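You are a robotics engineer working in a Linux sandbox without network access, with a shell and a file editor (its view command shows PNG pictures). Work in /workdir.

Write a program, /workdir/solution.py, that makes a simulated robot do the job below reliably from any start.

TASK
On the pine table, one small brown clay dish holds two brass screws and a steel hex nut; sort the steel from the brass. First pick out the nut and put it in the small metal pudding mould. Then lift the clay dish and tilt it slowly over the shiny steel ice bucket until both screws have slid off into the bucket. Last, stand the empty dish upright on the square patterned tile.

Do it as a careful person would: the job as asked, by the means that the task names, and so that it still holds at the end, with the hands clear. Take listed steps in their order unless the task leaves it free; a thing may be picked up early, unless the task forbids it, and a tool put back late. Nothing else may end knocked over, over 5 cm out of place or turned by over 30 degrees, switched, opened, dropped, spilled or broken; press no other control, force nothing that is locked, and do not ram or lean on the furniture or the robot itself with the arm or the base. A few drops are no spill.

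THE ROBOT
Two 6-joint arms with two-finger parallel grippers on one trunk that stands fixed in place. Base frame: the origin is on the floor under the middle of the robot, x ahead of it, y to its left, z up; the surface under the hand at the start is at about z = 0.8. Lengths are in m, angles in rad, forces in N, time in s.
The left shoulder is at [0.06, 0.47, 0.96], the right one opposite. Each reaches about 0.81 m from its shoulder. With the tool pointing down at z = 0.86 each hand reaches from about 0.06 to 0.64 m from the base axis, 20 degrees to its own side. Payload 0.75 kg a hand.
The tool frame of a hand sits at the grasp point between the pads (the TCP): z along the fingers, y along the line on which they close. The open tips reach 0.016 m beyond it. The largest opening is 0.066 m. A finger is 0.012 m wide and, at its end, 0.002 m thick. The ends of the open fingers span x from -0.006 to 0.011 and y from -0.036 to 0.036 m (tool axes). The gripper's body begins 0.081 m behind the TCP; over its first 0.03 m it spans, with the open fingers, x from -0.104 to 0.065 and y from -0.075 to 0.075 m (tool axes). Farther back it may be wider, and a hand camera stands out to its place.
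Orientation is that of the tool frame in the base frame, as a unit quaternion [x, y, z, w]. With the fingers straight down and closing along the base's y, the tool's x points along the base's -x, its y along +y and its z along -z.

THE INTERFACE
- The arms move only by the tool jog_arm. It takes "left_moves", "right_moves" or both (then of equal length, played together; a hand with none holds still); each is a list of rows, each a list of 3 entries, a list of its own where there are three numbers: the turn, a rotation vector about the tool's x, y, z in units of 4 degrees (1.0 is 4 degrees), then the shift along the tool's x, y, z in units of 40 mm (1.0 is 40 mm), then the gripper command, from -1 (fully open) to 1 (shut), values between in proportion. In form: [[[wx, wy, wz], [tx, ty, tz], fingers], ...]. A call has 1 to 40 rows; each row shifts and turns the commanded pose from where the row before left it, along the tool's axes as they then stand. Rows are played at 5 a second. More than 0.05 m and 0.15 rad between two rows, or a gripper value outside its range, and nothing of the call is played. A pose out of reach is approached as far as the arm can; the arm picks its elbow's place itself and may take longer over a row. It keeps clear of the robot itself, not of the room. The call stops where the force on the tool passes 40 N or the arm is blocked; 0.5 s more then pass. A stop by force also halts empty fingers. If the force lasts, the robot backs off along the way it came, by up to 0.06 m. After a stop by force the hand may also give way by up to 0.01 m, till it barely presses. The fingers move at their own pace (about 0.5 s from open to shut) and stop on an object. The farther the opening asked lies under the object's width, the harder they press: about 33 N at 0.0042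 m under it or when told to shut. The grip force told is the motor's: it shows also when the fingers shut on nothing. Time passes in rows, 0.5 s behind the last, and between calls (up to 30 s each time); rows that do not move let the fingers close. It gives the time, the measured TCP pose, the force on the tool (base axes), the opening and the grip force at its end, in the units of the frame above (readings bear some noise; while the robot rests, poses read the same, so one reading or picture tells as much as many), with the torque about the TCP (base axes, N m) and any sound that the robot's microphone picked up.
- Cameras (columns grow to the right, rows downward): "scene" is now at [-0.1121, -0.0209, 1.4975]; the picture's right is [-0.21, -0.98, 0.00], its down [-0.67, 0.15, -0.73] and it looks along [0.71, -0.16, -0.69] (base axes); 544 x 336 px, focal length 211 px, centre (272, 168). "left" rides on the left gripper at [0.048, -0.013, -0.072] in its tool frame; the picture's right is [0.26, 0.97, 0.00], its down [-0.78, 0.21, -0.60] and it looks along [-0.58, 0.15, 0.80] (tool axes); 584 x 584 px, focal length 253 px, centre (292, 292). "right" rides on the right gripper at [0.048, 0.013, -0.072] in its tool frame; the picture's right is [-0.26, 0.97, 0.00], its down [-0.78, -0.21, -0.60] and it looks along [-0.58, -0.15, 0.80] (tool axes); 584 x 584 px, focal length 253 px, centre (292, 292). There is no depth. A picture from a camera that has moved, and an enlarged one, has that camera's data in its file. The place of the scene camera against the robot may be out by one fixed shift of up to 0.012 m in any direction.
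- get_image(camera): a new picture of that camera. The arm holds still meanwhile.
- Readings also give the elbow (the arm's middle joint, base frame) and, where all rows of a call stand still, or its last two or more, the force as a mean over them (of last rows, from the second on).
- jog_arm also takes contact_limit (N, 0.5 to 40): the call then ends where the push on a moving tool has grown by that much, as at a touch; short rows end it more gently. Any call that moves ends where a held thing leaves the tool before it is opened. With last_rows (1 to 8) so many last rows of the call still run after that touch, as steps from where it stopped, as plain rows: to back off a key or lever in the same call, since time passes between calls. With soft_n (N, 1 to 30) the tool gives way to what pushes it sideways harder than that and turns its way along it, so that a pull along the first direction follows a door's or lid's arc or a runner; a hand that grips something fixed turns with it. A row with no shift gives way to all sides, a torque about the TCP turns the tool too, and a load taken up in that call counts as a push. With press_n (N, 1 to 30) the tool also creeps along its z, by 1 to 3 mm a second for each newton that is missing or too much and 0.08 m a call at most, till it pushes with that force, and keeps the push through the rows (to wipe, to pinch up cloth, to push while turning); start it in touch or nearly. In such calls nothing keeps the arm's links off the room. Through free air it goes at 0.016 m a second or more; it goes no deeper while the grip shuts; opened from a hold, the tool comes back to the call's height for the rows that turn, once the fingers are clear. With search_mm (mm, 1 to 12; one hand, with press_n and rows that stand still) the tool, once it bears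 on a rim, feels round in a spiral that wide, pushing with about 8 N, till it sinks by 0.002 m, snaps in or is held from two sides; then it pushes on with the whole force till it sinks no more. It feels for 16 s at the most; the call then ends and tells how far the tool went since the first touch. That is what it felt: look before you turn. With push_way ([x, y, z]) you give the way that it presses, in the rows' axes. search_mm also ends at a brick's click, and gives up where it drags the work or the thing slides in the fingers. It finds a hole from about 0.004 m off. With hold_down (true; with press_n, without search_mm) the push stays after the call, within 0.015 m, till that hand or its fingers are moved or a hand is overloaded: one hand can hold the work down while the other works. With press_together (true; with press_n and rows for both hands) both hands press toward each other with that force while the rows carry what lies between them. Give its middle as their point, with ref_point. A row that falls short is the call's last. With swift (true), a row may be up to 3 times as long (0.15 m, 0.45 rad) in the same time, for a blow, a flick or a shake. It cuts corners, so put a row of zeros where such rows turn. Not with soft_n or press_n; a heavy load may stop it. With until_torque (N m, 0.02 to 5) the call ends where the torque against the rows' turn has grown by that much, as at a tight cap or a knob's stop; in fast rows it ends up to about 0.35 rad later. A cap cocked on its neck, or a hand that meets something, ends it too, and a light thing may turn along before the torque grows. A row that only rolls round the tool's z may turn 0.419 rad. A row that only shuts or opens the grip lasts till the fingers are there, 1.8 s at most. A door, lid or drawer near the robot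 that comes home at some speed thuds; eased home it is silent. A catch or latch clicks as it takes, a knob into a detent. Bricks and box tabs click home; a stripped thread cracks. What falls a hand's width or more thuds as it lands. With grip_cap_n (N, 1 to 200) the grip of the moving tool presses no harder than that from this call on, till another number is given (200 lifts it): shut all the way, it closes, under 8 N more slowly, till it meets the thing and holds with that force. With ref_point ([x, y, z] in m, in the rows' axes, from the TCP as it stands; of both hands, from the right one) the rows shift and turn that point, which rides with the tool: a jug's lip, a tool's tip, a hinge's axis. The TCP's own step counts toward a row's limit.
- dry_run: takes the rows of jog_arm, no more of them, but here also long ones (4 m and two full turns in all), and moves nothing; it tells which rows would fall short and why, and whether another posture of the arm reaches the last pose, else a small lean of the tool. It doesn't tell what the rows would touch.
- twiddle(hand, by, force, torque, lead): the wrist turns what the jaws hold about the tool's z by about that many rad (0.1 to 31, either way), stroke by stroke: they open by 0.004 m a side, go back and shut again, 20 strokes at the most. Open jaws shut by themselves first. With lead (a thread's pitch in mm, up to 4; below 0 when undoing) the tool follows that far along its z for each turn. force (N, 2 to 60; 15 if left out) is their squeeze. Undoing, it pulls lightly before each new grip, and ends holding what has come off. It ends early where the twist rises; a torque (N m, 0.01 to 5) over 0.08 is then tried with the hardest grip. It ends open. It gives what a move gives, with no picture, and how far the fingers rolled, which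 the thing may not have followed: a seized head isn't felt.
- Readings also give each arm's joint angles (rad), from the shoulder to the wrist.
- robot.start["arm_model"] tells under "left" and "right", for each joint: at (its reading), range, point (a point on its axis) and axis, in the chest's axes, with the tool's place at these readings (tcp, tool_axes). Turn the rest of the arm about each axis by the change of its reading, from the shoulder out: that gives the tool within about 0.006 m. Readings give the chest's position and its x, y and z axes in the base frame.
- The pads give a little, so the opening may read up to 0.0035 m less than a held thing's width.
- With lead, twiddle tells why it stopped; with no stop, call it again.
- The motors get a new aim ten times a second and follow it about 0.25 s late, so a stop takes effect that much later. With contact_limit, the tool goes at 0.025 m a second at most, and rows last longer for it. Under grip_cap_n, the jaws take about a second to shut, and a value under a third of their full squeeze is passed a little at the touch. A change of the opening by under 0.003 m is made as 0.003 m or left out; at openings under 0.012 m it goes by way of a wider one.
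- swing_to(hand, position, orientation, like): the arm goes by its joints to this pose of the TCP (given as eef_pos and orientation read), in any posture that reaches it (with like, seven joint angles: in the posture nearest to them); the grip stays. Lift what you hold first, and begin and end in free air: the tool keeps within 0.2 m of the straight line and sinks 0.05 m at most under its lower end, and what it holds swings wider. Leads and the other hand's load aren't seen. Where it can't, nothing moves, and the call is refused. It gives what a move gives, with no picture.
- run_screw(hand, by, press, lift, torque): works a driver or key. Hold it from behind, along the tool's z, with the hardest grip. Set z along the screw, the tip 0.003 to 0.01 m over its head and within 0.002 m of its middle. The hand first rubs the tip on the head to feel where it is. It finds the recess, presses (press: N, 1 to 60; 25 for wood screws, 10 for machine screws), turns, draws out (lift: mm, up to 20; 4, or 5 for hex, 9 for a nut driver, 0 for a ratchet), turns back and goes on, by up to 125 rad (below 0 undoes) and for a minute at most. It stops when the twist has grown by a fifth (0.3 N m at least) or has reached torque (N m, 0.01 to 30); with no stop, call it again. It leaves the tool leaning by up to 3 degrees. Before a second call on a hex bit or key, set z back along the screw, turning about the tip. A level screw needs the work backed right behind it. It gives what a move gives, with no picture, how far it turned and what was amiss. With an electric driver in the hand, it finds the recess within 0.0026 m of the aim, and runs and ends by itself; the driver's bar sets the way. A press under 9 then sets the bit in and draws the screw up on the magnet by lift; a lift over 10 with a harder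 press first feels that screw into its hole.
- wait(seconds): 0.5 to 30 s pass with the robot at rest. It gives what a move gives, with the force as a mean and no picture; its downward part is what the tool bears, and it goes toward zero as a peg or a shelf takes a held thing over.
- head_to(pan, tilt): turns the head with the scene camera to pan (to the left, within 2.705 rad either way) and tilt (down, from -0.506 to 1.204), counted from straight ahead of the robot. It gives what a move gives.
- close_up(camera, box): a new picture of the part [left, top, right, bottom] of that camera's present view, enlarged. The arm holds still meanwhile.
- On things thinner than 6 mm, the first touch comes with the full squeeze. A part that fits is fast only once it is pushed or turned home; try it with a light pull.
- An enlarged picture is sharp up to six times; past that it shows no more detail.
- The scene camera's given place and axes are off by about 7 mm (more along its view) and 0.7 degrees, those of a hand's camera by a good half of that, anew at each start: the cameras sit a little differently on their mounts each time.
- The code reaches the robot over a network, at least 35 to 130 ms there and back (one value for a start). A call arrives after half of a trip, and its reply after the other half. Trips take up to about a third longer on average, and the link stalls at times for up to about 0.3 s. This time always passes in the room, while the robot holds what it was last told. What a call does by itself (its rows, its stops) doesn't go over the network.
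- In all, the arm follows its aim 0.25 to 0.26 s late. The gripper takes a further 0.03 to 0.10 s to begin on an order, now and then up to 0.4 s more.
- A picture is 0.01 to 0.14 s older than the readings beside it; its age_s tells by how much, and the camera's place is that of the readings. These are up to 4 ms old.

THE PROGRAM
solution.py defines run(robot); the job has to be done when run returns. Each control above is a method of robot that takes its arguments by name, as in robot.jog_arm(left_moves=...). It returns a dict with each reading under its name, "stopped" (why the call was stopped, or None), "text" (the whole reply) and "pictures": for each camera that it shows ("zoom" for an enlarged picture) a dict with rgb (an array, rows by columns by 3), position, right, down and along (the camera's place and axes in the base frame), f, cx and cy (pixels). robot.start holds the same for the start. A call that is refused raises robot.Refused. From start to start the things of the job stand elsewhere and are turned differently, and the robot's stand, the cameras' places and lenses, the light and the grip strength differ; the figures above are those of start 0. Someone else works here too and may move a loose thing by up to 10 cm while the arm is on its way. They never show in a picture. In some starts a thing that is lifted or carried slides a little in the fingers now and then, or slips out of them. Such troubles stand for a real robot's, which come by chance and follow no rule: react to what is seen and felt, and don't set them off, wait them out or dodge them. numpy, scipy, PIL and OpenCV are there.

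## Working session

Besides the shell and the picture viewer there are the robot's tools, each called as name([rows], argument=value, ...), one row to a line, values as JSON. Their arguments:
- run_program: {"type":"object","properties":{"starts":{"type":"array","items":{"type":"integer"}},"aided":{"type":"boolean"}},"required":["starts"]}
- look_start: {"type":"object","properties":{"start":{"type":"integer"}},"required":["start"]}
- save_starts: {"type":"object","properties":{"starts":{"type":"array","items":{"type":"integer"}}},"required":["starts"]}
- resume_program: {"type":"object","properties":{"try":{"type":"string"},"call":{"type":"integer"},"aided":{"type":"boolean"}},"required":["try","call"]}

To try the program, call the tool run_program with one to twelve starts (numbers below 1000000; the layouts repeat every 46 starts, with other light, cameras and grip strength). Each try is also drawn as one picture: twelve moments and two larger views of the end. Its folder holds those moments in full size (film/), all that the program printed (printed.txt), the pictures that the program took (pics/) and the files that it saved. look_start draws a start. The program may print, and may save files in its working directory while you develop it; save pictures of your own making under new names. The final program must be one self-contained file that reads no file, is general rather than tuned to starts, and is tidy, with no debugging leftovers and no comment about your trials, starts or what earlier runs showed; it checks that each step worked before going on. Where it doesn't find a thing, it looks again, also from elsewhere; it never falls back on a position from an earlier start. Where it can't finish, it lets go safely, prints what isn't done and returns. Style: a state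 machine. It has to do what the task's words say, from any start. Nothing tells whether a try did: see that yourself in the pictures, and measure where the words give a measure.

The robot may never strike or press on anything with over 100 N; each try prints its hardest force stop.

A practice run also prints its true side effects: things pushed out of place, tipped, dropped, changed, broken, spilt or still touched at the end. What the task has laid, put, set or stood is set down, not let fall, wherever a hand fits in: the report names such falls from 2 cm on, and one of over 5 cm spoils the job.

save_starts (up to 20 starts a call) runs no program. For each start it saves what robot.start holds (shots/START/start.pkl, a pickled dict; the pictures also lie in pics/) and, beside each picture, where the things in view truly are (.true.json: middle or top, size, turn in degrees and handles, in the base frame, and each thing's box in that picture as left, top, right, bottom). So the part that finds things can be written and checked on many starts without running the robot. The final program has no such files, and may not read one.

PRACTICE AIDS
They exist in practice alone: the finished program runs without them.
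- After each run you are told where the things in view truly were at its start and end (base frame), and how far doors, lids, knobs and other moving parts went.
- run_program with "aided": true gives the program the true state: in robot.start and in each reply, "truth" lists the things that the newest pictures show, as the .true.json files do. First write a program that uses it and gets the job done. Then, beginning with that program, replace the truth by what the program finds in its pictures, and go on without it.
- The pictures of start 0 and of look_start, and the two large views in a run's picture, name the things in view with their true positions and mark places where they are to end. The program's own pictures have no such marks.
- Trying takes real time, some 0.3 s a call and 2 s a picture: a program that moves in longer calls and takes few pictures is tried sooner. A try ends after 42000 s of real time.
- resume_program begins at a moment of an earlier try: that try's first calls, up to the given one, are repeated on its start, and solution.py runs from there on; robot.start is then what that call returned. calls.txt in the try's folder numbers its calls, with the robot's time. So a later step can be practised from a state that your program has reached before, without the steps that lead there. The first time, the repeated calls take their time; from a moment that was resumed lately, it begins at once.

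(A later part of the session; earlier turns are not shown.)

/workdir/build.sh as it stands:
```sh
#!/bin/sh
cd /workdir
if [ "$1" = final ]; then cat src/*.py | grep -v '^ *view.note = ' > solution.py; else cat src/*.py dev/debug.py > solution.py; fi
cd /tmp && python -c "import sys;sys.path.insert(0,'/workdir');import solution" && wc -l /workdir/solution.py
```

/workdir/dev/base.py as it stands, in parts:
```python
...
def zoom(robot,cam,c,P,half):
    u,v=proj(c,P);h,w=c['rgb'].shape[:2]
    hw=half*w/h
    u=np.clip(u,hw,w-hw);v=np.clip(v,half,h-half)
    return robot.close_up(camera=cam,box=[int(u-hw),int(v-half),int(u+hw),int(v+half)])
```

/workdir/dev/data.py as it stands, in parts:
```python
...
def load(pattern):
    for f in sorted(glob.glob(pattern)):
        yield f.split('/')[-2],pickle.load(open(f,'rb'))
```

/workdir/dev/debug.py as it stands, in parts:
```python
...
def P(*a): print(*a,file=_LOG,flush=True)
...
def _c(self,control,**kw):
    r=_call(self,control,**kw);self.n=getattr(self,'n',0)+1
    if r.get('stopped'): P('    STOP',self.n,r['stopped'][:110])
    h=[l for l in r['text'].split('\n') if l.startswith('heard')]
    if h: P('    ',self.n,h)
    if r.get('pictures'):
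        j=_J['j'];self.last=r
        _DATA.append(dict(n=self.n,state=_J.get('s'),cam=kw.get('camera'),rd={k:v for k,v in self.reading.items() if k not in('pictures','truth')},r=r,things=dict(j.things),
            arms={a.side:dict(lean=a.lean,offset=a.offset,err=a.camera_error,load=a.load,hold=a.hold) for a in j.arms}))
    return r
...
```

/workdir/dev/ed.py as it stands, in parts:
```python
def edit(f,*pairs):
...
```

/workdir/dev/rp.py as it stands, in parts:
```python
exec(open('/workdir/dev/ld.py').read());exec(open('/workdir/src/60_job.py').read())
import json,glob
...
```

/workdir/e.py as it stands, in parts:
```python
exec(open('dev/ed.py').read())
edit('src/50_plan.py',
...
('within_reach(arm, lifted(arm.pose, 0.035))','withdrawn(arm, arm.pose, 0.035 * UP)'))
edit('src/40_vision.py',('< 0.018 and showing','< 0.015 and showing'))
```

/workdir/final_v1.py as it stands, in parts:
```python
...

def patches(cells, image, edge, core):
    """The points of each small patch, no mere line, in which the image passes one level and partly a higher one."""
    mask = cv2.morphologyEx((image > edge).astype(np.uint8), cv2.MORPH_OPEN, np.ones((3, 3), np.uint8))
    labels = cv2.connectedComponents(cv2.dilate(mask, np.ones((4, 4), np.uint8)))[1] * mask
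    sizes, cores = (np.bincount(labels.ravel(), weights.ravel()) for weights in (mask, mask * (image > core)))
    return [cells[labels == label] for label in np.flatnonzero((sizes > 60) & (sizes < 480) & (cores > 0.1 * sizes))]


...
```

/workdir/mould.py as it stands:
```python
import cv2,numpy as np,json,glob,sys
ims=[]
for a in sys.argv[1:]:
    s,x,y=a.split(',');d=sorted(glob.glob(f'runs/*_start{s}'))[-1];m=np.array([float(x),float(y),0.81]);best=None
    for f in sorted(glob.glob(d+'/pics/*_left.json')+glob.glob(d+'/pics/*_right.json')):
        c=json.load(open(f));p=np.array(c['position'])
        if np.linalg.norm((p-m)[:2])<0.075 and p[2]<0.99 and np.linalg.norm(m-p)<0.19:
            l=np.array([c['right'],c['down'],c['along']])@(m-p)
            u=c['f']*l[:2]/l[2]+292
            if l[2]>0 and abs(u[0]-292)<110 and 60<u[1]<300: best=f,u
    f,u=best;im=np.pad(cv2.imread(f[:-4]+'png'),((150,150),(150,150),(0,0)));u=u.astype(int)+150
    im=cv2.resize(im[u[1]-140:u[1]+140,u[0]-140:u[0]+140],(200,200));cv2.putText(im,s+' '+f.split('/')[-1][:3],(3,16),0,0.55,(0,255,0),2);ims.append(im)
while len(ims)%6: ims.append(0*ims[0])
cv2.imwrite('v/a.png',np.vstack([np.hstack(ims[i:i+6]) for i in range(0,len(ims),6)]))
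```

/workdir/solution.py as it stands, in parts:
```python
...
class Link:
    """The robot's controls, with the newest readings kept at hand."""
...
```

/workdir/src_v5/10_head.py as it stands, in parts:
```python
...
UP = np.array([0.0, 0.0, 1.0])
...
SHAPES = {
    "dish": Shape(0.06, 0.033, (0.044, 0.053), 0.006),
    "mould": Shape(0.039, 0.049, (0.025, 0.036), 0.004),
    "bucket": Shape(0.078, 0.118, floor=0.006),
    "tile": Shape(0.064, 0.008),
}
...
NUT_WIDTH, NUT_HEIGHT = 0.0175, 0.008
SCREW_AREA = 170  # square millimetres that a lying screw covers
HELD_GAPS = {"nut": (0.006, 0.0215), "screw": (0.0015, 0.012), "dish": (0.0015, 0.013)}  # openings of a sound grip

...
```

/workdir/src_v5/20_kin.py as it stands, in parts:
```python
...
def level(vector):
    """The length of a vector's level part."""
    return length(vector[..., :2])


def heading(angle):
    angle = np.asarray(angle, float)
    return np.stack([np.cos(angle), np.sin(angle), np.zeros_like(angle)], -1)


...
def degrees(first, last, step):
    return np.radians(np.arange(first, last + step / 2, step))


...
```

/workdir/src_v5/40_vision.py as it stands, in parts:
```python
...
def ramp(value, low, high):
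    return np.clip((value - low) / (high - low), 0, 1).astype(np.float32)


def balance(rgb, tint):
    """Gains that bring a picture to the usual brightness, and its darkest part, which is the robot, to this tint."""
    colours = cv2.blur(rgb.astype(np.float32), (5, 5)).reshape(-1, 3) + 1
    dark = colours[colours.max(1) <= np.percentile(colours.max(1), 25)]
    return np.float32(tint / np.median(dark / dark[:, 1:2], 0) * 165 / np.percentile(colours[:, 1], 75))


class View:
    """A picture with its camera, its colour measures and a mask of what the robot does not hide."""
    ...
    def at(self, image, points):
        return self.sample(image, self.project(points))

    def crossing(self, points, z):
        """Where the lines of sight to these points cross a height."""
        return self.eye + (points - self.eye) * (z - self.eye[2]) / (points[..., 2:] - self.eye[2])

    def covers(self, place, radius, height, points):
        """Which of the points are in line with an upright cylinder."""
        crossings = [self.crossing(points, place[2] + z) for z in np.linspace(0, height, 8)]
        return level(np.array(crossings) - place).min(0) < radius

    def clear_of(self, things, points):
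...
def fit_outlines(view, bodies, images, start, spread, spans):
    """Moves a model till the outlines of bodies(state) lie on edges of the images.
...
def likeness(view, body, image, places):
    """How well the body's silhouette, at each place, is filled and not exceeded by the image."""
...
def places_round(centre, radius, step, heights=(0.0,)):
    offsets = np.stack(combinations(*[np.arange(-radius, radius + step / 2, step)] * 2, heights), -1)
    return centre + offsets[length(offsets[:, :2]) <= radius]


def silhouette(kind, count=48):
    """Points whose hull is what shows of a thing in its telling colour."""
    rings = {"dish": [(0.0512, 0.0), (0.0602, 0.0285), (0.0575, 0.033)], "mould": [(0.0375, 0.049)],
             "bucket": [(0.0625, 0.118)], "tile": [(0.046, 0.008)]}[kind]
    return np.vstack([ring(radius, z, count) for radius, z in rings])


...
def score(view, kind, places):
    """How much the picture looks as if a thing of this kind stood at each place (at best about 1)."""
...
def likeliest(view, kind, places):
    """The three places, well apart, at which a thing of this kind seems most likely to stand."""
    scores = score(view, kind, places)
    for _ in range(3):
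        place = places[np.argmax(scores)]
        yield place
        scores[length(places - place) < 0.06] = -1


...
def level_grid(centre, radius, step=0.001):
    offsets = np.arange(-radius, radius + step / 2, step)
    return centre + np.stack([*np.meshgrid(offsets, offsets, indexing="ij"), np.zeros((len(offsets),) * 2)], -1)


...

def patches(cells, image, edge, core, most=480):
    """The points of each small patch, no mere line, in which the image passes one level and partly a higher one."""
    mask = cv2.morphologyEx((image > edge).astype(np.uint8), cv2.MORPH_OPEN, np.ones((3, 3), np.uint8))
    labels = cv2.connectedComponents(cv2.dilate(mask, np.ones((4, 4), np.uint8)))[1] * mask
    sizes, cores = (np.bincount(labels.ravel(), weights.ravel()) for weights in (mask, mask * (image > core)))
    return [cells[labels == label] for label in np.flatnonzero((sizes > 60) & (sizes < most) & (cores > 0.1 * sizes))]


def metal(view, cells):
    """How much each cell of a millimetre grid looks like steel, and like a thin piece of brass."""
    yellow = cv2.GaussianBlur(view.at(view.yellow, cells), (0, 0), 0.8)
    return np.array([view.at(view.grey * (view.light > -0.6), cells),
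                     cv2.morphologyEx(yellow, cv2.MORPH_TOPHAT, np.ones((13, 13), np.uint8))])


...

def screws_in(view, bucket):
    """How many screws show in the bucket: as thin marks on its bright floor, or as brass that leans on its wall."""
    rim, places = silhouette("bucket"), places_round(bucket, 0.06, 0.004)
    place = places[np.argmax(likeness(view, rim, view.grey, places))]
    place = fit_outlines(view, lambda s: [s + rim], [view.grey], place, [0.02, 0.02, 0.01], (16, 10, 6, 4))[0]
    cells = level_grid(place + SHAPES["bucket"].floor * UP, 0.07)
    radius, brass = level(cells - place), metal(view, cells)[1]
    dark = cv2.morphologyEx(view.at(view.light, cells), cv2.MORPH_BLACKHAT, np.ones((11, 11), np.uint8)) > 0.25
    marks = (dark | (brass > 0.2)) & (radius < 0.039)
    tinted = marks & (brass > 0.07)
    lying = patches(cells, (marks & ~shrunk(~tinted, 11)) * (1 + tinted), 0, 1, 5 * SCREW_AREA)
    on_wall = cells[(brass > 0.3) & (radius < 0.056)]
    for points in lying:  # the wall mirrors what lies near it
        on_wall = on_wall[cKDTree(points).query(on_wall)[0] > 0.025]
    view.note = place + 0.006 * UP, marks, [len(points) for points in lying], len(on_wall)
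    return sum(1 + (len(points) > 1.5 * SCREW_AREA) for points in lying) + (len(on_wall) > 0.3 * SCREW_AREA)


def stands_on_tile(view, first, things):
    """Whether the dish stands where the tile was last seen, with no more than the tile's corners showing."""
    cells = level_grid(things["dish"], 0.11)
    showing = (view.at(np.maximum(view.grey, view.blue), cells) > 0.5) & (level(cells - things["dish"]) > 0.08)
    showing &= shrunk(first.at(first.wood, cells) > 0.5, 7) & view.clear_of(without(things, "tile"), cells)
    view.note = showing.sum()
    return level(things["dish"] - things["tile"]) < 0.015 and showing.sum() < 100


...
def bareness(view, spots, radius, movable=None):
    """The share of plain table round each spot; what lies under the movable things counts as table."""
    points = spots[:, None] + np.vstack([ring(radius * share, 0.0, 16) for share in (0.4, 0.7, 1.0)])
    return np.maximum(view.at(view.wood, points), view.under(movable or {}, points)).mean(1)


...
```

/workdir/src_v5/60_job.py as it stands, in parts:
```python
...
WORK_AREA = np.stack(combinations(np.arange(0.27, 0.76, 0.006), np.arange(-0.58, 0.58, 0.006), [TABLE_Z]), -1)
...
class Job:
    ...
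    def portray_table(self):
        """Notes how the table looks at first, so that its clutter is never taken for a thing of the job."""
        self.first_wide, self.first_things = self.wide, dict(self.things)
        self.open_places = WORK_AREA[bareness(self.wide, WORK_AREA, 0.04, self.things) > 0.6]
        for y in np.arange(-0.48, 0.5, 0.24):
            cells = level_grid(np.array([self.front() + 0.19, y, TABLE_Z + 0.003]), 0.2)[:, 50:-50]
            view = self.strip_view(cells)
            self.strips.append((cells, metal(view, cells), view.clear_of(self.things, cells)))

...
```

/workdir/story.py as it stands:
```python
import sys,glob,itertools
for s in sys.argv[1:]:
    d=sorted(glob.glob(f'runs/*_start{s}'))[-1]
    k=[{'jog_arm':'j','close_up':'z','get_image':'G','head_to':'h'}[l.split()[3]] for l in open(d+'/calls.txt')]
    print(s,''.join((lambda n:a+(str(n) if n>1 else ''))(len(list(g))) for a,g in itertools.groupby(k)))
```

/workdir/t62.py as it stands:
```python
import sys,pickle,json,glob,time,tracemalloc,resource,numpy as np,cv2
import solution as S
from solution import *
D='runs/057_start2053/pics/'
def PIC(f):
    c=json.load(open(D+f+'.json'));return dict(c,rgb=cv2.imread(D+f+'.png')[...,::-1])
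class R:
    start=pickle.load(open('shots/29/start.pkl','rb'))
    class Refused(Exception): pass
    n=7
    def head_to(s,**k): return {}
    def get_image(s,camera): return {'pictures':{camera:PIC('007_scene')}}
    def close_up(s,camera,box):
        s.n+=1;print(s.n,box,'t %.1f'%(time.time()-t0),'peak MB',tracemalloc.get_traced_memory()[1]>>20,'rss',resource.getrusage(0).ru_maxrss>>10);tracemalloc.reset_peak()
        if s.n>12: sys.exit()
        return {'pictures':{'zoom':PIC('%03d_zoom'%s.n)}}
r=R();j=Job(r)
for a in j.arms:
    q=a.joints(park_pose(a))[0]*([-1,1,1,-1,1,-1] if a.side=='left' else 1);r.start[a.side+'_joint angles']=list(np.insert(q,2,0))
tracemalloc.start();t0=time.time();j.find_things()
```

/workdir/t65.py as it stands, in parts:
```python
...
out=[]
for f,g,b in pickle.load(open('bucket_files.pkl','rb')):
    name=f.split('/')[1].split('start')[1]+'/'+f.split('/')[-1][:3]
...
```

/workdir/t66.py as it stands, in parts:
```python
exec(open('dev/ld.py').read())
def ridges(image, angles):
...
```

View /workdir/v/a.png

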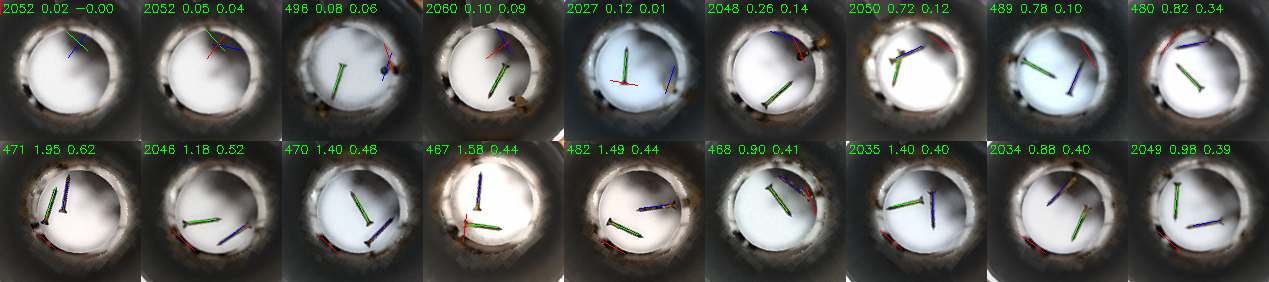

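```bash
cd /workdir && python - <<'EOF'
exec(open('dev/ed.py').read())
s=open('src/40_vision.py').read()
a=s.index('def screws_in(');b=s.index('def stands_on_tile(')
new='''def ridges(image, angle):
    """How far a thin, straight bar in this bearing stands out from both its sides, all over a millimetre grid."""
    offsets = level_grid(np.zeros(3), 17, 1)
    along, across = offsets @ heading(angle), offsets @ heading(angle + np.pi / 2)

    def mean(ahead, aside):
        kernel = ramp(np.abs(along - ahead), 5.5, 4.5) * ramp(np.abs(across - aside), 1.8, 0.8)
        return cv2.filter2D(image, -1, kernel / kernel.sum())

    return np.min([mean(ahead, 0) - np.maximum(mean(ahead, -4), mean(ahead, 4)) for ahead in (-9, 0, 9)], 0)


def screws_in(view, bucket):
    """How many screws show in the bucket: as thin bars on its bright floor, or as brass that leans on its wall."""
    rim, places = silhouette("bucket"), places_round(bucket, 0.06, 0.004)
    place = places[np.argmax(likeness(view, rim, view.grey, places))]
    place = fit_outlines(view, lambda s: [s + rim], [view.grey], place, [0.02, 0.02, 0.01], (16, 10, 6, 4))[0]
    cells, angles = level_grid(place + SHAPES["bucket"].floor * UP, 0.07), degrees(0, 174, 6)
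    halves, radius = SCREW_LENGTH / 2 * heading(angles), level(cells - place)
    bars = np.array([ridges(view.at(2.5 * view.yellow - view.light, cells), angle) for angle in angles])
    bars *= np.max([level(cells + sign * halves[:, None, None] - place) for sign in (-1, 1)], 0) < 0.045
    leaning, lying = (metal(view, cells)[1] > 0.3) & (radius < 0.056), 0
    while bars.max() > 0.55:
        way, *cell = np.unravel_index(np.argmax(bars), bars.shape)
        shank = cells[tuple(cell)] + np.outer(np.linspace(-1, 1, 37), halves[way])
        distance = cKDTree(shank).query(cells)[0]
        bars[np.abs(np.sin(angles - angles[way])) < 0.45] *= distance > 0.004
        leaning &= distance > np.where(radius < 0.039, 0.007, 0.02)  # the wall mirrors what lies near it
        lying += 1
    view.note = place + 0.006 * UP, leaning, (lying, leaning.sum()), 0
    return lying + (leaning.sum() > 50)


'''
open('src/40_vision.py','w').write(s[:a]+new+s[b:])
edit('src/10_head.py',('SCREW_AREA = 170  # square millimetres that a lying screw covers\n','SCREW_LENGTH = 0.036\n'))
edit('src/40_vision.py',
('''        crossings = [self.crossing(points, place[2] + z) for z in np.linspace(0, height, 8)]
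        return level(np.array(crossings) - place).min(0) < radius
''','''        heights = place[2] + np.linspace(0, height, 8)
        return np.any([level(self.crossing(points, z) - place) < radius for z in heights], 0)
'''),
('''def balance(''','''def in_batches(measure, places):
    """A measure of many places, taken a thousand at a time to spare memory."""
    return np.concatenate([measure(places[first:first + 1000]) for first in range(0, len(places), 1000)])


def balance('''),
('''    scores = score(view, kind, places)
    for _ in range(3):''','''    scores = in_batches(lambda some: score(view, kind, some), places)
    for _ in range(3):'''),
('''    scores = score(view, kind, places)
    if scores.max()''','''    scores = in_batches(lambda some: score(view, kind, some), places)
    if scores.max()'''),
('def patches(cells, image, edge, core, most=480):','def patches(cells, image, edge, core):'),
('(sizes < most)','(sizes < 480)'))
edit('src/60_job.py',
('''        self.open_places = WORK_AREA[bareness(self.wide, WORK_AREA, 0.04, self.things) > 0.6]
''','''        bare = in_batches(lambda some: bareness(self.wide, some, 0.04, self.things), WORK_AREA)
        self.open_places = WORK_AREA[bare > 0.6]
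'''))
EOF
grep -n "SCREW_AREA\|patches(" src/*.py; ./build.sh final; python t62.py
cat > t67.py <<'EOF'
exec(open('dev/ld.py').read())
import glob,json
def PIC(f):
    c=json.load(open(f[:f.rindex('.')]+'.json'));return dict(c,rgb=cv2.imread(f[:f.rindex('.')]+'.png')[...,::-1])
T=[]
for f,g,b in pickle.load(open('bucket_files.pkl','rb')):
    name=f.split('/')[1].split('start')[1]+'/'+f.split('/')[-1][:3]
    v=View(dict(PIC(f),gains=g));t=time.time();c=screws_in(v,b);T.append(time.time()-t)
    if v.note[2][0]!=2 or v.note[2][1]>20: print(name,c,v.note[2])
print(len(T),max(T))
EOF
python t67.py
```

```text
src/40_vision.py:331:def patches(cells, image, edge, core):
src/40_vision.py:349:    found = [("nut", points) for points in patches(cells, steel, 0.5, 0.8)]
src/40_vision.py:350:    found += [("screw", points) for points in patches(cells, brass, 0.1, least_brass)]
1817 /workdir/solution.py
8 [68, 36, 475, 287] t 0.1 peak MB 15 rss 103
9 [240, 128, 330, 184] t 0.2 peak MB 26 rss 125
10 [198, 162, 289, 218] t 0.4 peak MB 30 rss 125
11 [156, 108, 262, 174] t 0.5 peak MB 37 rss 128
12 [287, 158, 378, 214] t 0.8 peak MB 44 rss 135
13 [342, 126, 468, 204] t 2.0 peak MB 51 rss 151
407/138 3 (2, np.int64(55))
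464/130 2 (2, np.int64(21))
471/130 3 (3, np.int64(32))
473/174 3 (2, np.int64(146))
474/151 2 (2, np.int64(22))
475/128 3 (2, np.int64(58))
476/130 2 (2, np.int64(29))
477/135 2 (2, np.int64(50))
481/131 2 (2, np.int64(33))
484/131 3 (2, np.int64(54))
487/221 3 (2, np.int64(95))
494/132 3 (2, np.int64(82))
495/173 3 (2, np.int64(96))
496/179 2 (1, np.int64(115))
502/075 0 (0, np.int64(0))
2032/331 2 (2, np.int64(40))
2048/134 2 (1, np.int64(135))
2052/234 0 (0, np.int64(0))
2052/250 0 (0, np.int64(0))
2060/247 2 (1, np.int64(172))
2027/126 2 (1, np.int64(70))
2029/129 3 (2, np.int64(63))
2034/132 3 (2, np.int64(64))
2045/134 2 (2, np.int64(30))
2050/129 2 (2, np.int64(49))
2050/196 0 (0, np.int64(0))
2055/132 2 (2, np.int64(42))
86 0.45731401443481445
```

```bash
cd /workdir && sed -i 's/np.where(radius < 0.039, 0.007, 0.02)/np.where(radius < 0.039, 0.007, 0.025)/' src/40_vision.py && python t67.py | grep -v ' 2 (2' ; cat >> dev/debug.py <<'EOF'
import resource as _rs
_M=[0]
_c2=Link.call
def _c3(self,control,**kw):
    m=_rs.getrusage(0).ru_maxrss>>10
    if m>_M[0]+25: P('    MEM',m,'data',len(_DATA))
    _M[0]=m
    return _c2(self,control,**kw)
Link.call=_c3
EOF
./build.sh; sed -i 's/_DATA.append(dict(/0 and _DATA.append(dict(/' solution.py
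```

```text
407/138 3 (2, np.int64(52))
471/130 3 (3, np.int64(6))
473/174 3 (2, np.int64(136))
475/128 3 (2, np.int64(58))
496/179 2 (1, np.int64(86))
502/075 0 (0, np.int64(0))
2048/134 2 (1, np.int64(135))
2052/234 0 (0, np.int64(0))
2052/250 0 (0, np.int64(0))
2060/247 2 (1, np.int64(172))
2027/126 2 (1, np.int64(70))
2050/196 0 (0, np.int64(0))
86 0.4836404323577881
1919 /workdir/solution.py
```

run_program(starts=[2053,2042,2032], aided=true)

```text
start 2053: the program ran to its end; ended at 253 s after 223 calls; force stops 0; side effects: none; picture: runs/058_start2053/film.png
truly, at the start (base frame, m): flan mould middle [0.363, 0.077, 0.824], turned -170.0 degrees; small clay dish middle [0.52, -0.074, 0.817], turned 90.0 degrees; ice bucket middle [0.56, 0.207, 0.859], turned 97.0 degrees; brass screw middle [0.519, -0.094, 0.81], turned 96.0 degrees; tile coaster middle [0.394, -0.234, 0.804], turned -114.0 degrees
truly, at the end (base frame, m): flan mould middle [0.363, 0.077, 0.824], turned -170.0 degrees; small clay dish middle [0.394, -0.23, 0.825], turned -9.0 degrees; ice bucket middle [0.56, 0.207, 0.859], turned 97.0 degrees; brass screw middle [0.588, 0.213, 0.808], turned -82.0 degrees; brass screw middle [0.551, 0.206, 0.807], turned -140.0 degrees; tile coaster middle [0.394, -0.234, 0.804], turned -114.0 degrees
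truly, parts that move: almond cracker lever turns from 0 (shut) to 80 (open) degrees: -0 at the start, -0 to -0 on the way, -0 at the end
Setback: the dish slipped from the fingers
Setback: the dish is not where it was

start 2042: the program ran to its end; ended at 141 s after 123 calls; force stops 0; side effects: none; picture: runs/058_start2042/film.png
truly, at the start (base frame, m): hex nut middle [0.531, 0.041, 0.81], turned 93.0 degrees; flan mould middle [0.354, 0.134, 0.824], turned -108.0 degrees; small clay dish middle [0.52, 0.041, 0.817], turned 90.0 degrees; ice bucket middle [0.56, 0.211, 0.859], turned 90.0 degrees; brass screw middle [0.512, 0.064, 0.81], turned 89.0 degrees; tile coaster middle [0.378, -0.099, 0.804], turned 76.0 degrees
truly, at the end (base frame, m): flan mould middle [0.354, 0.134, 0.824], turned -108.0 degrees; small clay dish middle [0.378, -0.097, 0.825], turned 69.0 degrees; ice bucket middle [0.56, 0.211, 0.859], turned 90.0 degrees; brass screw middle [0.56, 0.209, 0.808], turned 119.0 degrees; brass screw middle [0.581, 0.218, 0.807], turned 111.0 degrees; tile coaster middle [0.378, -0.099, 0.804], turned 76.0 degrees
truly, parts that move: almond cracker lever turns from 0 (shut) to 80 (open) degrees: -0 at the start, -0 to -0 on the way, -0 at the end

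start 2032: the program ran to its end; ended at 218 s after 185 calls; force stops 0; side effects: none; picture: runs/058_start2032/film.png
truly, at the start (base frame, m): hex nut middle [0.531, 0.023, 0.81], turned 93.0 degrees; flan mould middle [0.369, 0.179, 0.824], turned -41.0 degrees; small clay dish middle [0.52, 0.023, 0.817], turned 90.0 degrees; ice bucket middle [0.56, 0.193, 0.859], turned 90.0 degrees; brass screw middle [0.519, 0.003, 0.81], turned 96.0 degrees; tile coaster middle [0.404, -0.169, 0.804], turned 78.0 degrees
truly, at the end (base frame, m): flan mould middle [0.369, 0.179, 0.824], turned -41.0 degrees; small clay dish middle [0.404, -0.168, 0.825], turned -9.0 degrees; ice bucket middle [0.56, 0.193, 0.859], turned 90.0 degrees; brass screw middle [0.572, 0.208, 0.808], turned 144.0 degrees; brass screw middle [0.542, 0.188, 0.807], turned 20.0 degrees; tile coaster middle [0.404, -0.169, 0.804], turned 78.0 degrees
truly, parts that move: olive pitter lever turns from 0 (shut) to 80 (open) degrees: -0 at the start, -0 to -0 on the way, -0 at the end
Setback: the right camera does not find the dish standing
```

```bash
cd /workdir && for s in 2053 2042 2032; do echo $s; grep -E "^[A-Z_]+ #|MEM|screws_in|holds_nut|END" runs/058_start$s/log.txt | grep -B1 -E "MEM|screws_in|holds_nut|END" | grep -v '^--' | cut -c1-110 | tr '\n' ';'; echo; done; python mould.py 2041,0.388,0.147 2054,0.389,0.062; ./build.sh final; awk 'length>120' solution.py; python -m pyflakes solution.py 2>&1 | head -3; diff final_v5.py solution.py | grep -c '^[<>]'; grep -n "note\b\|truth\|open(" solution.py
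```

```text
2053
SURVEY #0 t=0 left;    MEM 88 data 0;    MEM 121 data 0;PICK_PART #17 t=6 right;    MEM 218 data 0;PUT_PART #32 t=29 right;    holds_nut True 2229 1.14;COUNT_SCREWS #109 t=131 left;    screws_in 2 (2, np.int64(0));SURVEY #209 t=246 right;END t=250 True True True ['the dish slipped from the fingers', 'the dish is not where it was'];
2042
SURVEY #0 t=0 left;    MEM 88 data 0;    MEM 121 data 0;PICK_PART #17 t=6 left;    MEM 221 data 0;PUT_PART #32 t=30 left;    holds_nut True 2451 0.92;COUNT_SCREWS #106 t=122 left;    screws_in 2 (2, np.int64(3));SURVEY #109 t=132 left;END t=138 True True True [];
2032
SURVEY #0 t=0 left;    MEM 88 data 0;    MEM 121 data 0;PICK_PART #17 t=6 left;    MEM 222 data 0;PUT_PART #31 t=30 left;    holds_nut True 2451 0.75;COUNT_SCREWS #105 t=128 left;    screws_in 2 (2, np.int64(0));SURVEY #171 t=210 right;END t=215 True True True ['the right camera does not find the dish standing'];
1817 /workdir/solution.py
python3.13: No module named pyflakes
59
```

View /workdir/v/a.png

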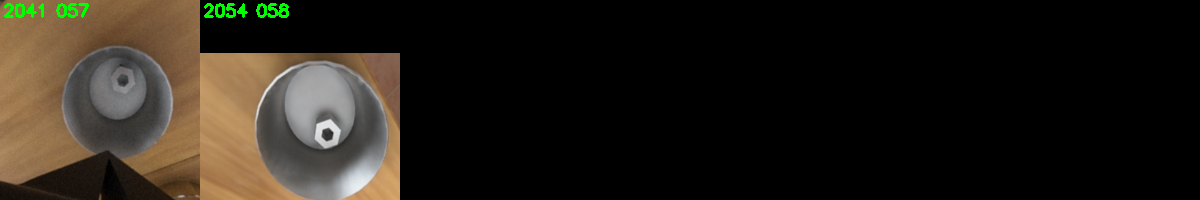

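```bash
cd /workdir && ./build.sh final && cp solution.py final_v6.py && awk 'length>120' solution.py | wc -l; grep -c "view.note\|truth\|open(" solution.py
```

```text
1817 /workdir/solution.py
0
0
```

run_program(starts=[2057,2058,2059,2061,2062,2063,2065,2066,2067,2069,2098,2099])

```text
start 2057: the program ran to its end; ended at 177 s after 159 calls; force stops 0; side effects: none; picture: runs/059_start2057/film.png
truly, at the start (base frame, m): flan mould middle [0.359, 0.339, 0.824], turned 82.0 degrees; small clay dish middle [0.451, 0.06, 0.817], turned 90.0 degrees; ice bucket middle [0.491, 0.23, 0.859], turned 90.0 degrees; brass screw middle [0.443, 0.083, 0.81], turned 89.0 degrees; tile coaster middle [0.473, -0.106, 0.804], turned -138.0 degrees
truly, at the end (base frame, m): hex nut middle [0.362, 0.333, 0.808], turned -20.0 degrees; flan mould middle [0.36, 0.339, 0.824], turned 82.0 degrees; small clay dish middle [0.47, -0.108, 0.825], turned 5.0 degrees; ice bucket middle [0.491, 0.23, 0.859], turned 90.0 degrees; brass screw middle [0.477, 0.249, 0.808], turned 50.0 degrees; brass screw middle [0.487, 0.227, 0.807], turned 58.0 degrees; tile coaster middle [0.473, -0.106, 0.804], turned -138.0 degrees

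start 2058: the program ran to its end; ended at 179 s after 159 calls; force stops 0; side effects: none; picture: runs/059_start2058/film.png
truly, at the start (base frame, m): hex nut middle [0.581, 0.168, 0.81], turned 93.0 degrees; flan mould middle [0.396, 0.398, 0.824], turned 163.0 degrees; small clay dish middle [0.57, 0.168, 0.817], turned 90.0 degrees; ice bucket middle [0.61, 0.338, 0.859], turned 90.0 degrees; brass screw middle [0.562, 0.191, 0.81], turned 89.0 degrees; tile coaster middle [0.477, -0.041, 0.804], turned -119.0 degrees
truly, at the end (base frame, m): hex nut middle [0.4, 0.399, 0.808], turned 83.0 degrees; flan mould middle [0.396, 0.398, 0.824], turned 163.0 degrees; small clay dish middle [0.475, -0.045, 0.825], turned 73.0 degrees; ice bucket middle [0.61, 0.338, 0.859], turned 90.0 degrees; brass screw middle [0.621, 0.336, 0.808], turned -98.0 degrees; brass screw middle [0.592, 0.343, 0.808], turned -101.0 degrees; tile coaster middle [0.477, -0.041, 0.804], turned -119.0 degrees
truly, parts that move: almond cracker lever turns from 0 (shut) to 80 (open) degrees: -0 at the start, -0 to -0 on the way, -0 at the end
Setback: the dish slipped from the fingers

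start 2059: the program ran to its end; ended at 179 s after 162 calls; force stops 0; side effects: none; picture: runs/059_start2059/film.png
truly, at the start (base frame, m): hex nut middle [0.531, 0.038, 0.81], turned 93.0 degrees; flan mould middle [0.384, 0.172, 0.824], turned -117.0 degrees; small clay dish middle [0.52, 0.038, 0.817], turned 90.0 degrees; ice bucket middle [0.56, 0.208, 0.859], turned 90.0 degrees; brass screw middle [0.512, 0.061, 0.81], turned 89.0 degrees; brass screw middle [0.519, 0.018, 0.81], turned 96.0 degrees; tile coaster middle [0.509, -0.172, 0.804], turned -169.0 degrees
truly, at the end (base frame, m): flan mould middle [0.384, 0.172, 0.824], turned -117.0 degrees; small clay dish middle [0.505, -0.174, 0.825], turned 27.0 degrees; ice bucket middle [0.56, 0.208, 0.859], turned 90.0 degrees; brass screw middle [0.564, 0.194, 0.807], turned 54.0 degrees; brass screw middle [0.579, 0.227, 0.808], turned 153.0 degrees; tile coaster middle [0.509, -0.172, 0.804], turned -169.0 degrees
truly, parts that move: almond cracker lever turns from 0 (shut) to 80 (open) degrees: -0 at the start, -0 to -0 on the way, -0 at the end

start 2061: the program ran to its end; ended at 145 s after 133 calls; force stops 0; side effects: none; picture: runs/059_start2061/film.png
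truly, at the start (base frame, m): hex nut middle [0.625, 0.06, 0.81], turned 93.0 degrees; flan mould middle [0.424, 0.335, 0.824], turned 79.0 degrees; small clay dish middle [0.614, 0.06, 0.817], turned 90.0 degrees; ice bucket middle [0.65, 0.268, 0.859], turned 102.0 degrees; brass screw middle [0.606, 0.083, 0.81], turned 89.0 degrees; tile coaster middle [0.509, -0.083, 0.804], turned 87.0 degrees
truly, at the end (base frame, m): hex nut middle [0.413, 0.333, 0.808], turned 124.0 degrees; flan mould middle [0.424, 0.335, 0.824], turned 79.0 degrees; small clay dish middle [0.512, -0.089, 0.825], turned 69.0 degrees; ice bucket middle [0.65, 0.268, 0.859], turned 102.0 degrees; brass screw middle [0.651, 0.253, 0.808], turned 133.0 degrees; brass screw middle [0.671, 0.251, 0.813], turned 42.0 degrees; tile coaster middle [0.509, -0.083, 0.804], turned 87.0 degrees
truly, parts that move: olive pitter lever turns from 0 (shut) to 80 (open) degrees: -0 at the start, -0 to -0 on the way, -0 at the end; almond cracker lever turns from 0 (shut) to 80 (open) degrees: -0 at the start, -0 to -0 on the way, -0 at the end

start 2062: the program ran to its end; ended at 187 s after 161 calls; force stops 0; side effects: none; picture: runs/059_start2062/film.png
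truly, at the start (base frame, m): hex nut middle [0.531, 0.099, 0.81], turned 93.0 degrees; flan mould middle [0.349, 0.195, 0.824], turned 91.0 degrees; small clay dish middle [0.52, 0.099, 0.817], turned 90.0 degrees; ice bucket middle [0.56, 0.269, 0.859], turned 90.0 degrees; brass screw middle [0.512, 0.122, 0.81], turned 89.0 degrees; tile coaster middle [0.503, -0.056, 0.804], turned 105.0 degrees
truly, at the end (base frame, m): flan mould middle [0.349, 0.195, 0.824], turned 91.0 degrees; small clay dish middle [0.508, -0.059, 0.825], turned 32.0 degrees; ice bucket middle [0.56, 0.269, 0.859], turned 90.0 degrees; brass screw middle [0.56, 0.271, 0.808], turned 159.0 degrees; brass screw middle [0.553, 0.255, 0.807], turned 142.0 degrees; tile coaster middle [0.503, -0.056, 0.804], turned 105.0 degrees
truly, parts that move: almond cracker lever turns from 0 (shut) to 80 (open) degrees: -0 at the start, -0 to -0 on the way, -0 at the end; olive pitter lever turns from 0 (shut) to 80 (open) degrees: -0 at the start, -0 to -0 on the way, -0 at the end
Setback: the dish slipped from the fingers

start 2063: the program ran to its end; ended at 183 s after 161 calls; force stops 0; side effects: none; picture: runs/059_start2063/film.png
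truly, at the start (base frame, m): hex nut middle [0.491, 0.01, 0.81], turned 93.0 degrees; flan mould middle [0.344, 0.033, 0.824], turned 17.0 degrees; small clay dish middle [0.48, 0.01, 0.817], turned 90.0 degrees; ice bucket middle [0.52, 0.18, 0.859], turned 90.0 degrees; brass screw middle [0.472, 0.033, 0.81], turned 89.0 degrees; tile coaster middle [0.501, -0.21, 0.804], turned -13.0 degrees
truly, at the end (base frame, m): hex nut middle [0.344, 0.035, 0.808], turned 121.0 degrees; flan mould middle [0.343, 0.033, 0.824], turned 17.0 degrees; small clay dish middle [0.504, -0.212, 0.825], turned 16.0 degrees; ice bucket middle [0.52, 0.18, 0.859], turned 90.0 degrees; brass screw middle [0.522, 0.172, 0.807], turned -56.0 degrees; brass screw middle [0.54, 0.17, 0.807], turned -79.0 degrees; tile coaster middle [0.501, -0.21, 0.804], turned -13.0 degrees

start 2065: the program ran to its end; ended at 189 s after 169 calls; force stops 0; side effects: none; picture: runs/059_start2065/film.png
truly, at the start (base frame, m): hex nut middle [0.589, 0.01, 0.81], turned 93.0 degrees; flan mould middle [0.453, 0.31, 0.824], turned 176.0 degrees; small clay dish middle [0.578, 0.01, 0.817], turned 90.0 degrees; ice bucket middle [0.618, 0.18, 0.859], turned 90.0 degrees; brass screw middle [0.57, 0.033, 0.81], turned 89.0 degrees; brass screw middle [0.577, -0.01, 0.81], turned 96.0 degrees; tile coaster middle [0.544, -0.246, 0.804], turned -121.0 degrees
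truly, at the end (base frame, m): hex nut middle [0.445, 0.307, 0.808], turned 130.0 degrees; flan mould middle [0.453, 0.31, 0.824], turned 176.0 degrees; small clay dish middle [0.549, -0.245, 0.825], turned -2.0 degrees; ice bucket middle [0.618, 0.18, 0.859], turned 90.0 degrees; brass screw middle [0.629, 0.195, 0.807], turned 85.0 degrees; brass screw middle [0.6, 0.179, 0.807], turned 51.0 degrees; tile coaster middle [0.544, -0.246, 0.804], turned -121.0 degrees

start 2066: the program ran to its end; ended at 175 s after 162 calls; force stops 0; side effects: none; picture: runs/059_start2066/film.png
truly, at the start (base frame, m): hex nut middle [0.581, 0.121, 0.81], turned 93.0 degrees; flan mould middle [0.41, 0.261, 0.824], turned 154.0 degrees; small clay dish middle [0.57, 0.121, 0.817], turned 90.0 degrees; ice bucket middle [0.61, 0.291, 0.859], turned 90.0 degrees; brass screw middle [0.562, 0.144, 0.81], turned 89.0 degrees; brass screw middle [0.569, 0.101, 0.81], turned 96.0 degrees; tile coaster middle [0.491, -0.09, 0.804], turned 176.0 degrees
truly, at the end (base frame, m): hex nut middle [0.406, 0.261, 0.808], turned 124.0 degrees; flan mould middle [0.41, 0.261, 0.824], turned 154.0 degrees; small clay dish middle [0.484, -0.101, 0.825], turned 15.0 degrees; ice bucket middle [0.61, 0.291, 0.859], turned 90.0 degrees; brass screw middle [0.623, 0.3, 0.808], turned 139.0 degrees; brass screw middle [0.595, 0.284, 0.808], turned 121.0 degrees; tile coaster middle [0.491, -0.09, 0.804], turned 176.0 degrees

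start 2067: the program ran to its end; ended at 212 s after 184 calls; force stops 0; side effects: none; picture: runs/059_start2067/film.png
truly, at the start (base frame, m): flan mould middle [0.39, 0.119, 0.824], turned 69.0 degrees; small clay dish middle [0.52, -0.008, 0.817], turned 90.0 degrees; ice bucket middle [0.555, 0.154, 0.859], turned 100.0 degrees; tile coaster middle [0.439, -0.15, 0.804], turned 16.0 degrees
truly, at the end (base frame, m): hex nut middle [0.381, 0.125, 0.808], turned 81.0 degrees; flan mould middle [0.39, 0.119, 0.824], turned 68.0 degrees; small clay dish middle [0.439, -0.147, 0.825], turned 5.0 degrees; ice bucket middle [0.564, 0.204, 0.859], turned 100.0 degrees; brass screw middle [0.562, 0.234, 0.807], turned 8.0 degrees; brass screw middle [0.572, 0.207, 0.807], turned 121.0 degrees; tile coaster middle [0.439, -0.15, 0.804], turned 16.0 degrees
truly, parts that move: almond cracker lever turns from 0 (shut) to 80 (open) degrees: -0 at the start, -0 to -0 on the way, -0 at the end; olive pitter lever turns from 0 (shut) to 80 (open) degrees: -0 at the start, -0 to -0 on the way, -0 at the end
Setback: the bucket is not where it was

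start 2069: the program ran to its end; ended at 401 s after 349 calls; force stops 0; side effects: none; picture: runs/059_start2069/film.png
truly, at the start (base frame, m): hex nut middle [0.531, -0.027, 0.81], turned 93.0 degrees; flan mould middle [0.347, 0.233, 0.824], turned -22.0 degrees; small clay dish middle [0.52, -0.027, 0.817], turned 90.0 degrees; ice bucket middle [0.56, 0.143, 0.859], turned 90.0 degrees; brass screw middle [0.519, -0.047, 0.81], turned 96.0 degrees; tile coaster middle [0.516, -0.183, 0.804], turned 1.0 degrees
truly, at the end (base frame, m): hex nut middle [0.346, 0.244, 0.808], turned 33.0 degrees; flan mould middle [0.347, 0.233, 0.824], turned -22.0 degrees; small clay dish middle [0.526, -0.186, 0.825], turned -87.0 degrees; ice bucket middle [0.56, 0.144, 0.859], turned 89.0 degrees; tile coaster middle [0.516, -0.183, 0.804], turned 1.0 degrees
truly, parts that move: olive pitter lever turns from 0 (shut) to 80 (open) degrees: -0 at the start, -0 to -0 on the way, -0 at the end; almond cracker lever turns from 0 (shut) to 80 (open) degrees: -0 at the start, -0 to -0 on the way, -0 at the end
Setback: the left camera does not find the screw
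Setback: the dish slipped from the fingers
Setback: the right camera does not find the screw
Not done: the screws are not both in the bucket

start 2098: the program ran to its end; ended at 185 s after 165 calls; force stops 0; side effects: none; picture: runs/059_start2098/film.png
truly, at the start (base frame, m): hex nut middle [0.531, 0.02, 0.81], turned 93.0 degrees; flan mould middle [0.34, 0.215, 0.824], turned 170.0 degrees; small clay dish middle [0.52, 0.02, 0.817], turned 90.0 degrees; ice bucket middle [0.56, 0.19, 0.859], turned 90.0 degrees; brass screw middle [0.519, 0.0, 0.81], turned 96.0 degrees; tile coaster middle [0.535, -0.141, 0.804], turned -125.0 degrees
truly, at the end (base frame, m): hex nut middle [0.338, 0.226, 0.808], turned 65.0 degrees; flan mould middle [0.34, 0.215, 0.824], turned 170.0 degrees; small clay dish middle [0.533, -0.145, 0.825], turned 47.0 degrees; ice bucket middle [0.56, 0.19, 0.859], turned 90.0 degrees; brass screw middle [0.569, 0.208, 0.807], turned 150.0 degrees; brass screw middle [0.575, 0.193, 0.808], turned -31.0 degrees; tile coaster middle [0.535, -0.141, 0.804], turned -126.0 degrees
truly, parts that move: olive pitter lever turns from 0 (shut) to 80 (open) degrees: -0 at the start, -0 to -0 on the way, -0 at the end

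start 2099: the program ran to its end; ended at 258 s after 219 calls; force stops 0; side effects: none; picture: runs/059_start2099/film.png
truly, at the start (base frame, m): hex nut middle [0.531, -0.074, 0.81], turned 93.0 degrees; flan mould middle [0.363, 0.077, 0.824], turned -170.0 degrees; small clay dish middle [0.52, -0.074, 0.817], turned 90.0 degrees; ice bucket middle [0.56, 0.207, 0.859], turned 97.0 degrees; brass screw middle [0.519, -0.094, 0.81], turned 96.0 degrees; tile coaster middle [0.394, -0.234, 0.804], turned -114.0 degrees
truly, at the end (base frame, m): flan mould middle [0.363, 0.077, 0.824], turned -170.0 degrees; small clay dish middle [0.398, -0.232, 0.825], turned -58.0 degrees; ice bucket middle [0.56, 0.207, 0.859], turned 97.0 degrees; brass screw middle [0.562, 0.176, 0.808], turned 4.0 degrees; brass screw middle [0.551, 0.2, 0.807], turned 20.0 degrees; tile coaster middle [0.394, -0.234, 0.804], turned -114.0 degrees
Setback: the dish is not where it was
Setback: the dish slipped from the fingers
```

```bash
cd /workdir && python story.py 2069 2058 2062 2099; ls runs/059_start2069/pics | grep -E 'left|right' | grep png | tr '\n' ' '
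```

```text
2069 jGjGhGz11j2z4Gj3Gj2Gj9z4GjGj5Gjz6j2z4Gj4GjGj3GjGzjzj3G2jz4j9z11j2Gjz11j2GjGjGj2GjGj3z4Gj2z11j2z4Gj2GjGj7z11j2z4GjGj2Gj3Gjz4j9z13j2z4Gj3GjGj2Gj3Gj2z4j7z13j2z4Gj2GjGj2Gj3Gjz4j9z13j2z4Gj2z13j
2058 jGjGhGz11j2z4Gj4Gj6z4GjGj5Gjz6j2z4Gj2Gj2Gj4Gj5z11j2z4Gj2Gj2Gj3GjGzjzj3G2jz4j8z13j2Gjz13
2062 jGjGhGz11j2z4Gjz4Gj3Gj5z4Gj2Gj5Gjz6j2z4GjGj3Gj3GjGzjzj3G2j5z11j2Gjz11j2z4Gj2Gj2Gj3Gjz4j8z13
2099 jGjGhGz11j2z4Gj2Gj6z4GjGj5Gjz6j2z4GjGj3Gj3GjGzjzj3G2jz4j9z11j2Gjz11j2z4Gj2Gj2z11j2z4GjGj5Gj7z11j2z4GjGj4Gj3Gjz4j7z13
000_left.png 000_right.png 002_left.png 004_right.png 027_left.png 031_left.png 035_left.png 051_left.png 054_left.png 062_left.png 078_left.png 084_left.png 086_left.png 091_left.png 094_left.png 104_left.png 105_left.png 137_left.png 154_left.png 156_left.png 159_left.png 162_right.png 165_right.png 174_left.png 195_right.png 198_right.png 200_right.png 228_right.png 230_right.png 233_right.png 237_right.png 273_right.png 278_right.png 280_right.png 283_right.png 288_right.png 323_right.png 326_right.png 328_right.png 331_right.png 336_right.png 371_right.png 
```

View /workdir/runs/059_start2069/film.png

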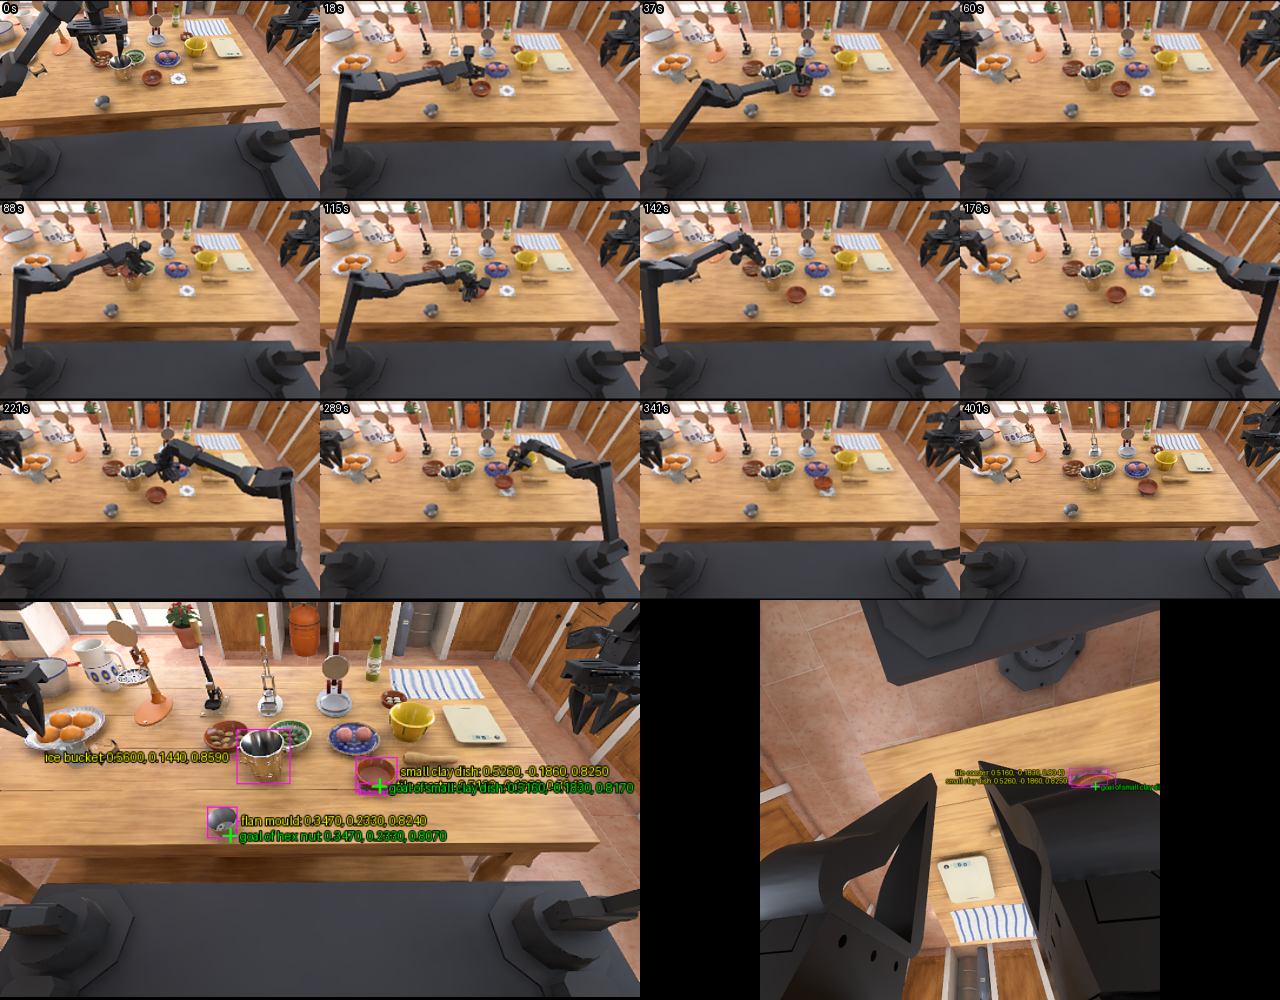

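```bash
cd /workdir && python - <<'EOF'
import cv2,numpy as np,glob
D='runs/059_start2069/pics/'
a=[cv2.resize(cv2.imread(D+x+'_left.png')[100:400,150:450],(340,340),interpolation=cv2.INTER_CUBIC) for x in('137','154')]+[cv2.resize(cv2.imread(D+x),(340,340),interpolation=cv2.INTER_AREA) for x in('174_left.png','371_right.png')]
cv2.imwrite('v/a.png',np.hstack(a))
print([f[-12:-9] for f in sorted(glob.glob(D+'*zoom.png')) if int(f[-12:-9])>236])
EOF
python t63.py 059; python t67.py
```

```text
['240', '241', '242', '243', '254', '255', '256', '257', '258', '259', '260', '261', '262', '263', '264', '265', '266', '269', '270', '271', '272', '291', '292', '293', '294', '303', '304', '305', '306', '307', '308', '309', '310', '311', '312', '313', '314', '315', '319', '320', '321', '322', '338', '339', '340', '341', '352', '353', '354', '355', '356', '357', '358', '359', '360', '361', '362', '363', '364', '367', '368', '369', '370', '374', '375', '376', '377', '378', '379', '380', '381', '382', '383', '384', '385', '386']
14
2069/137 0 (0, np.int64(0))
2069/154 0 (0, np.int64(0))
2069/273 0 (0, np.int64(13))
2099/129 2 (2, np.int64(48))
14 0.3891127109527588
```

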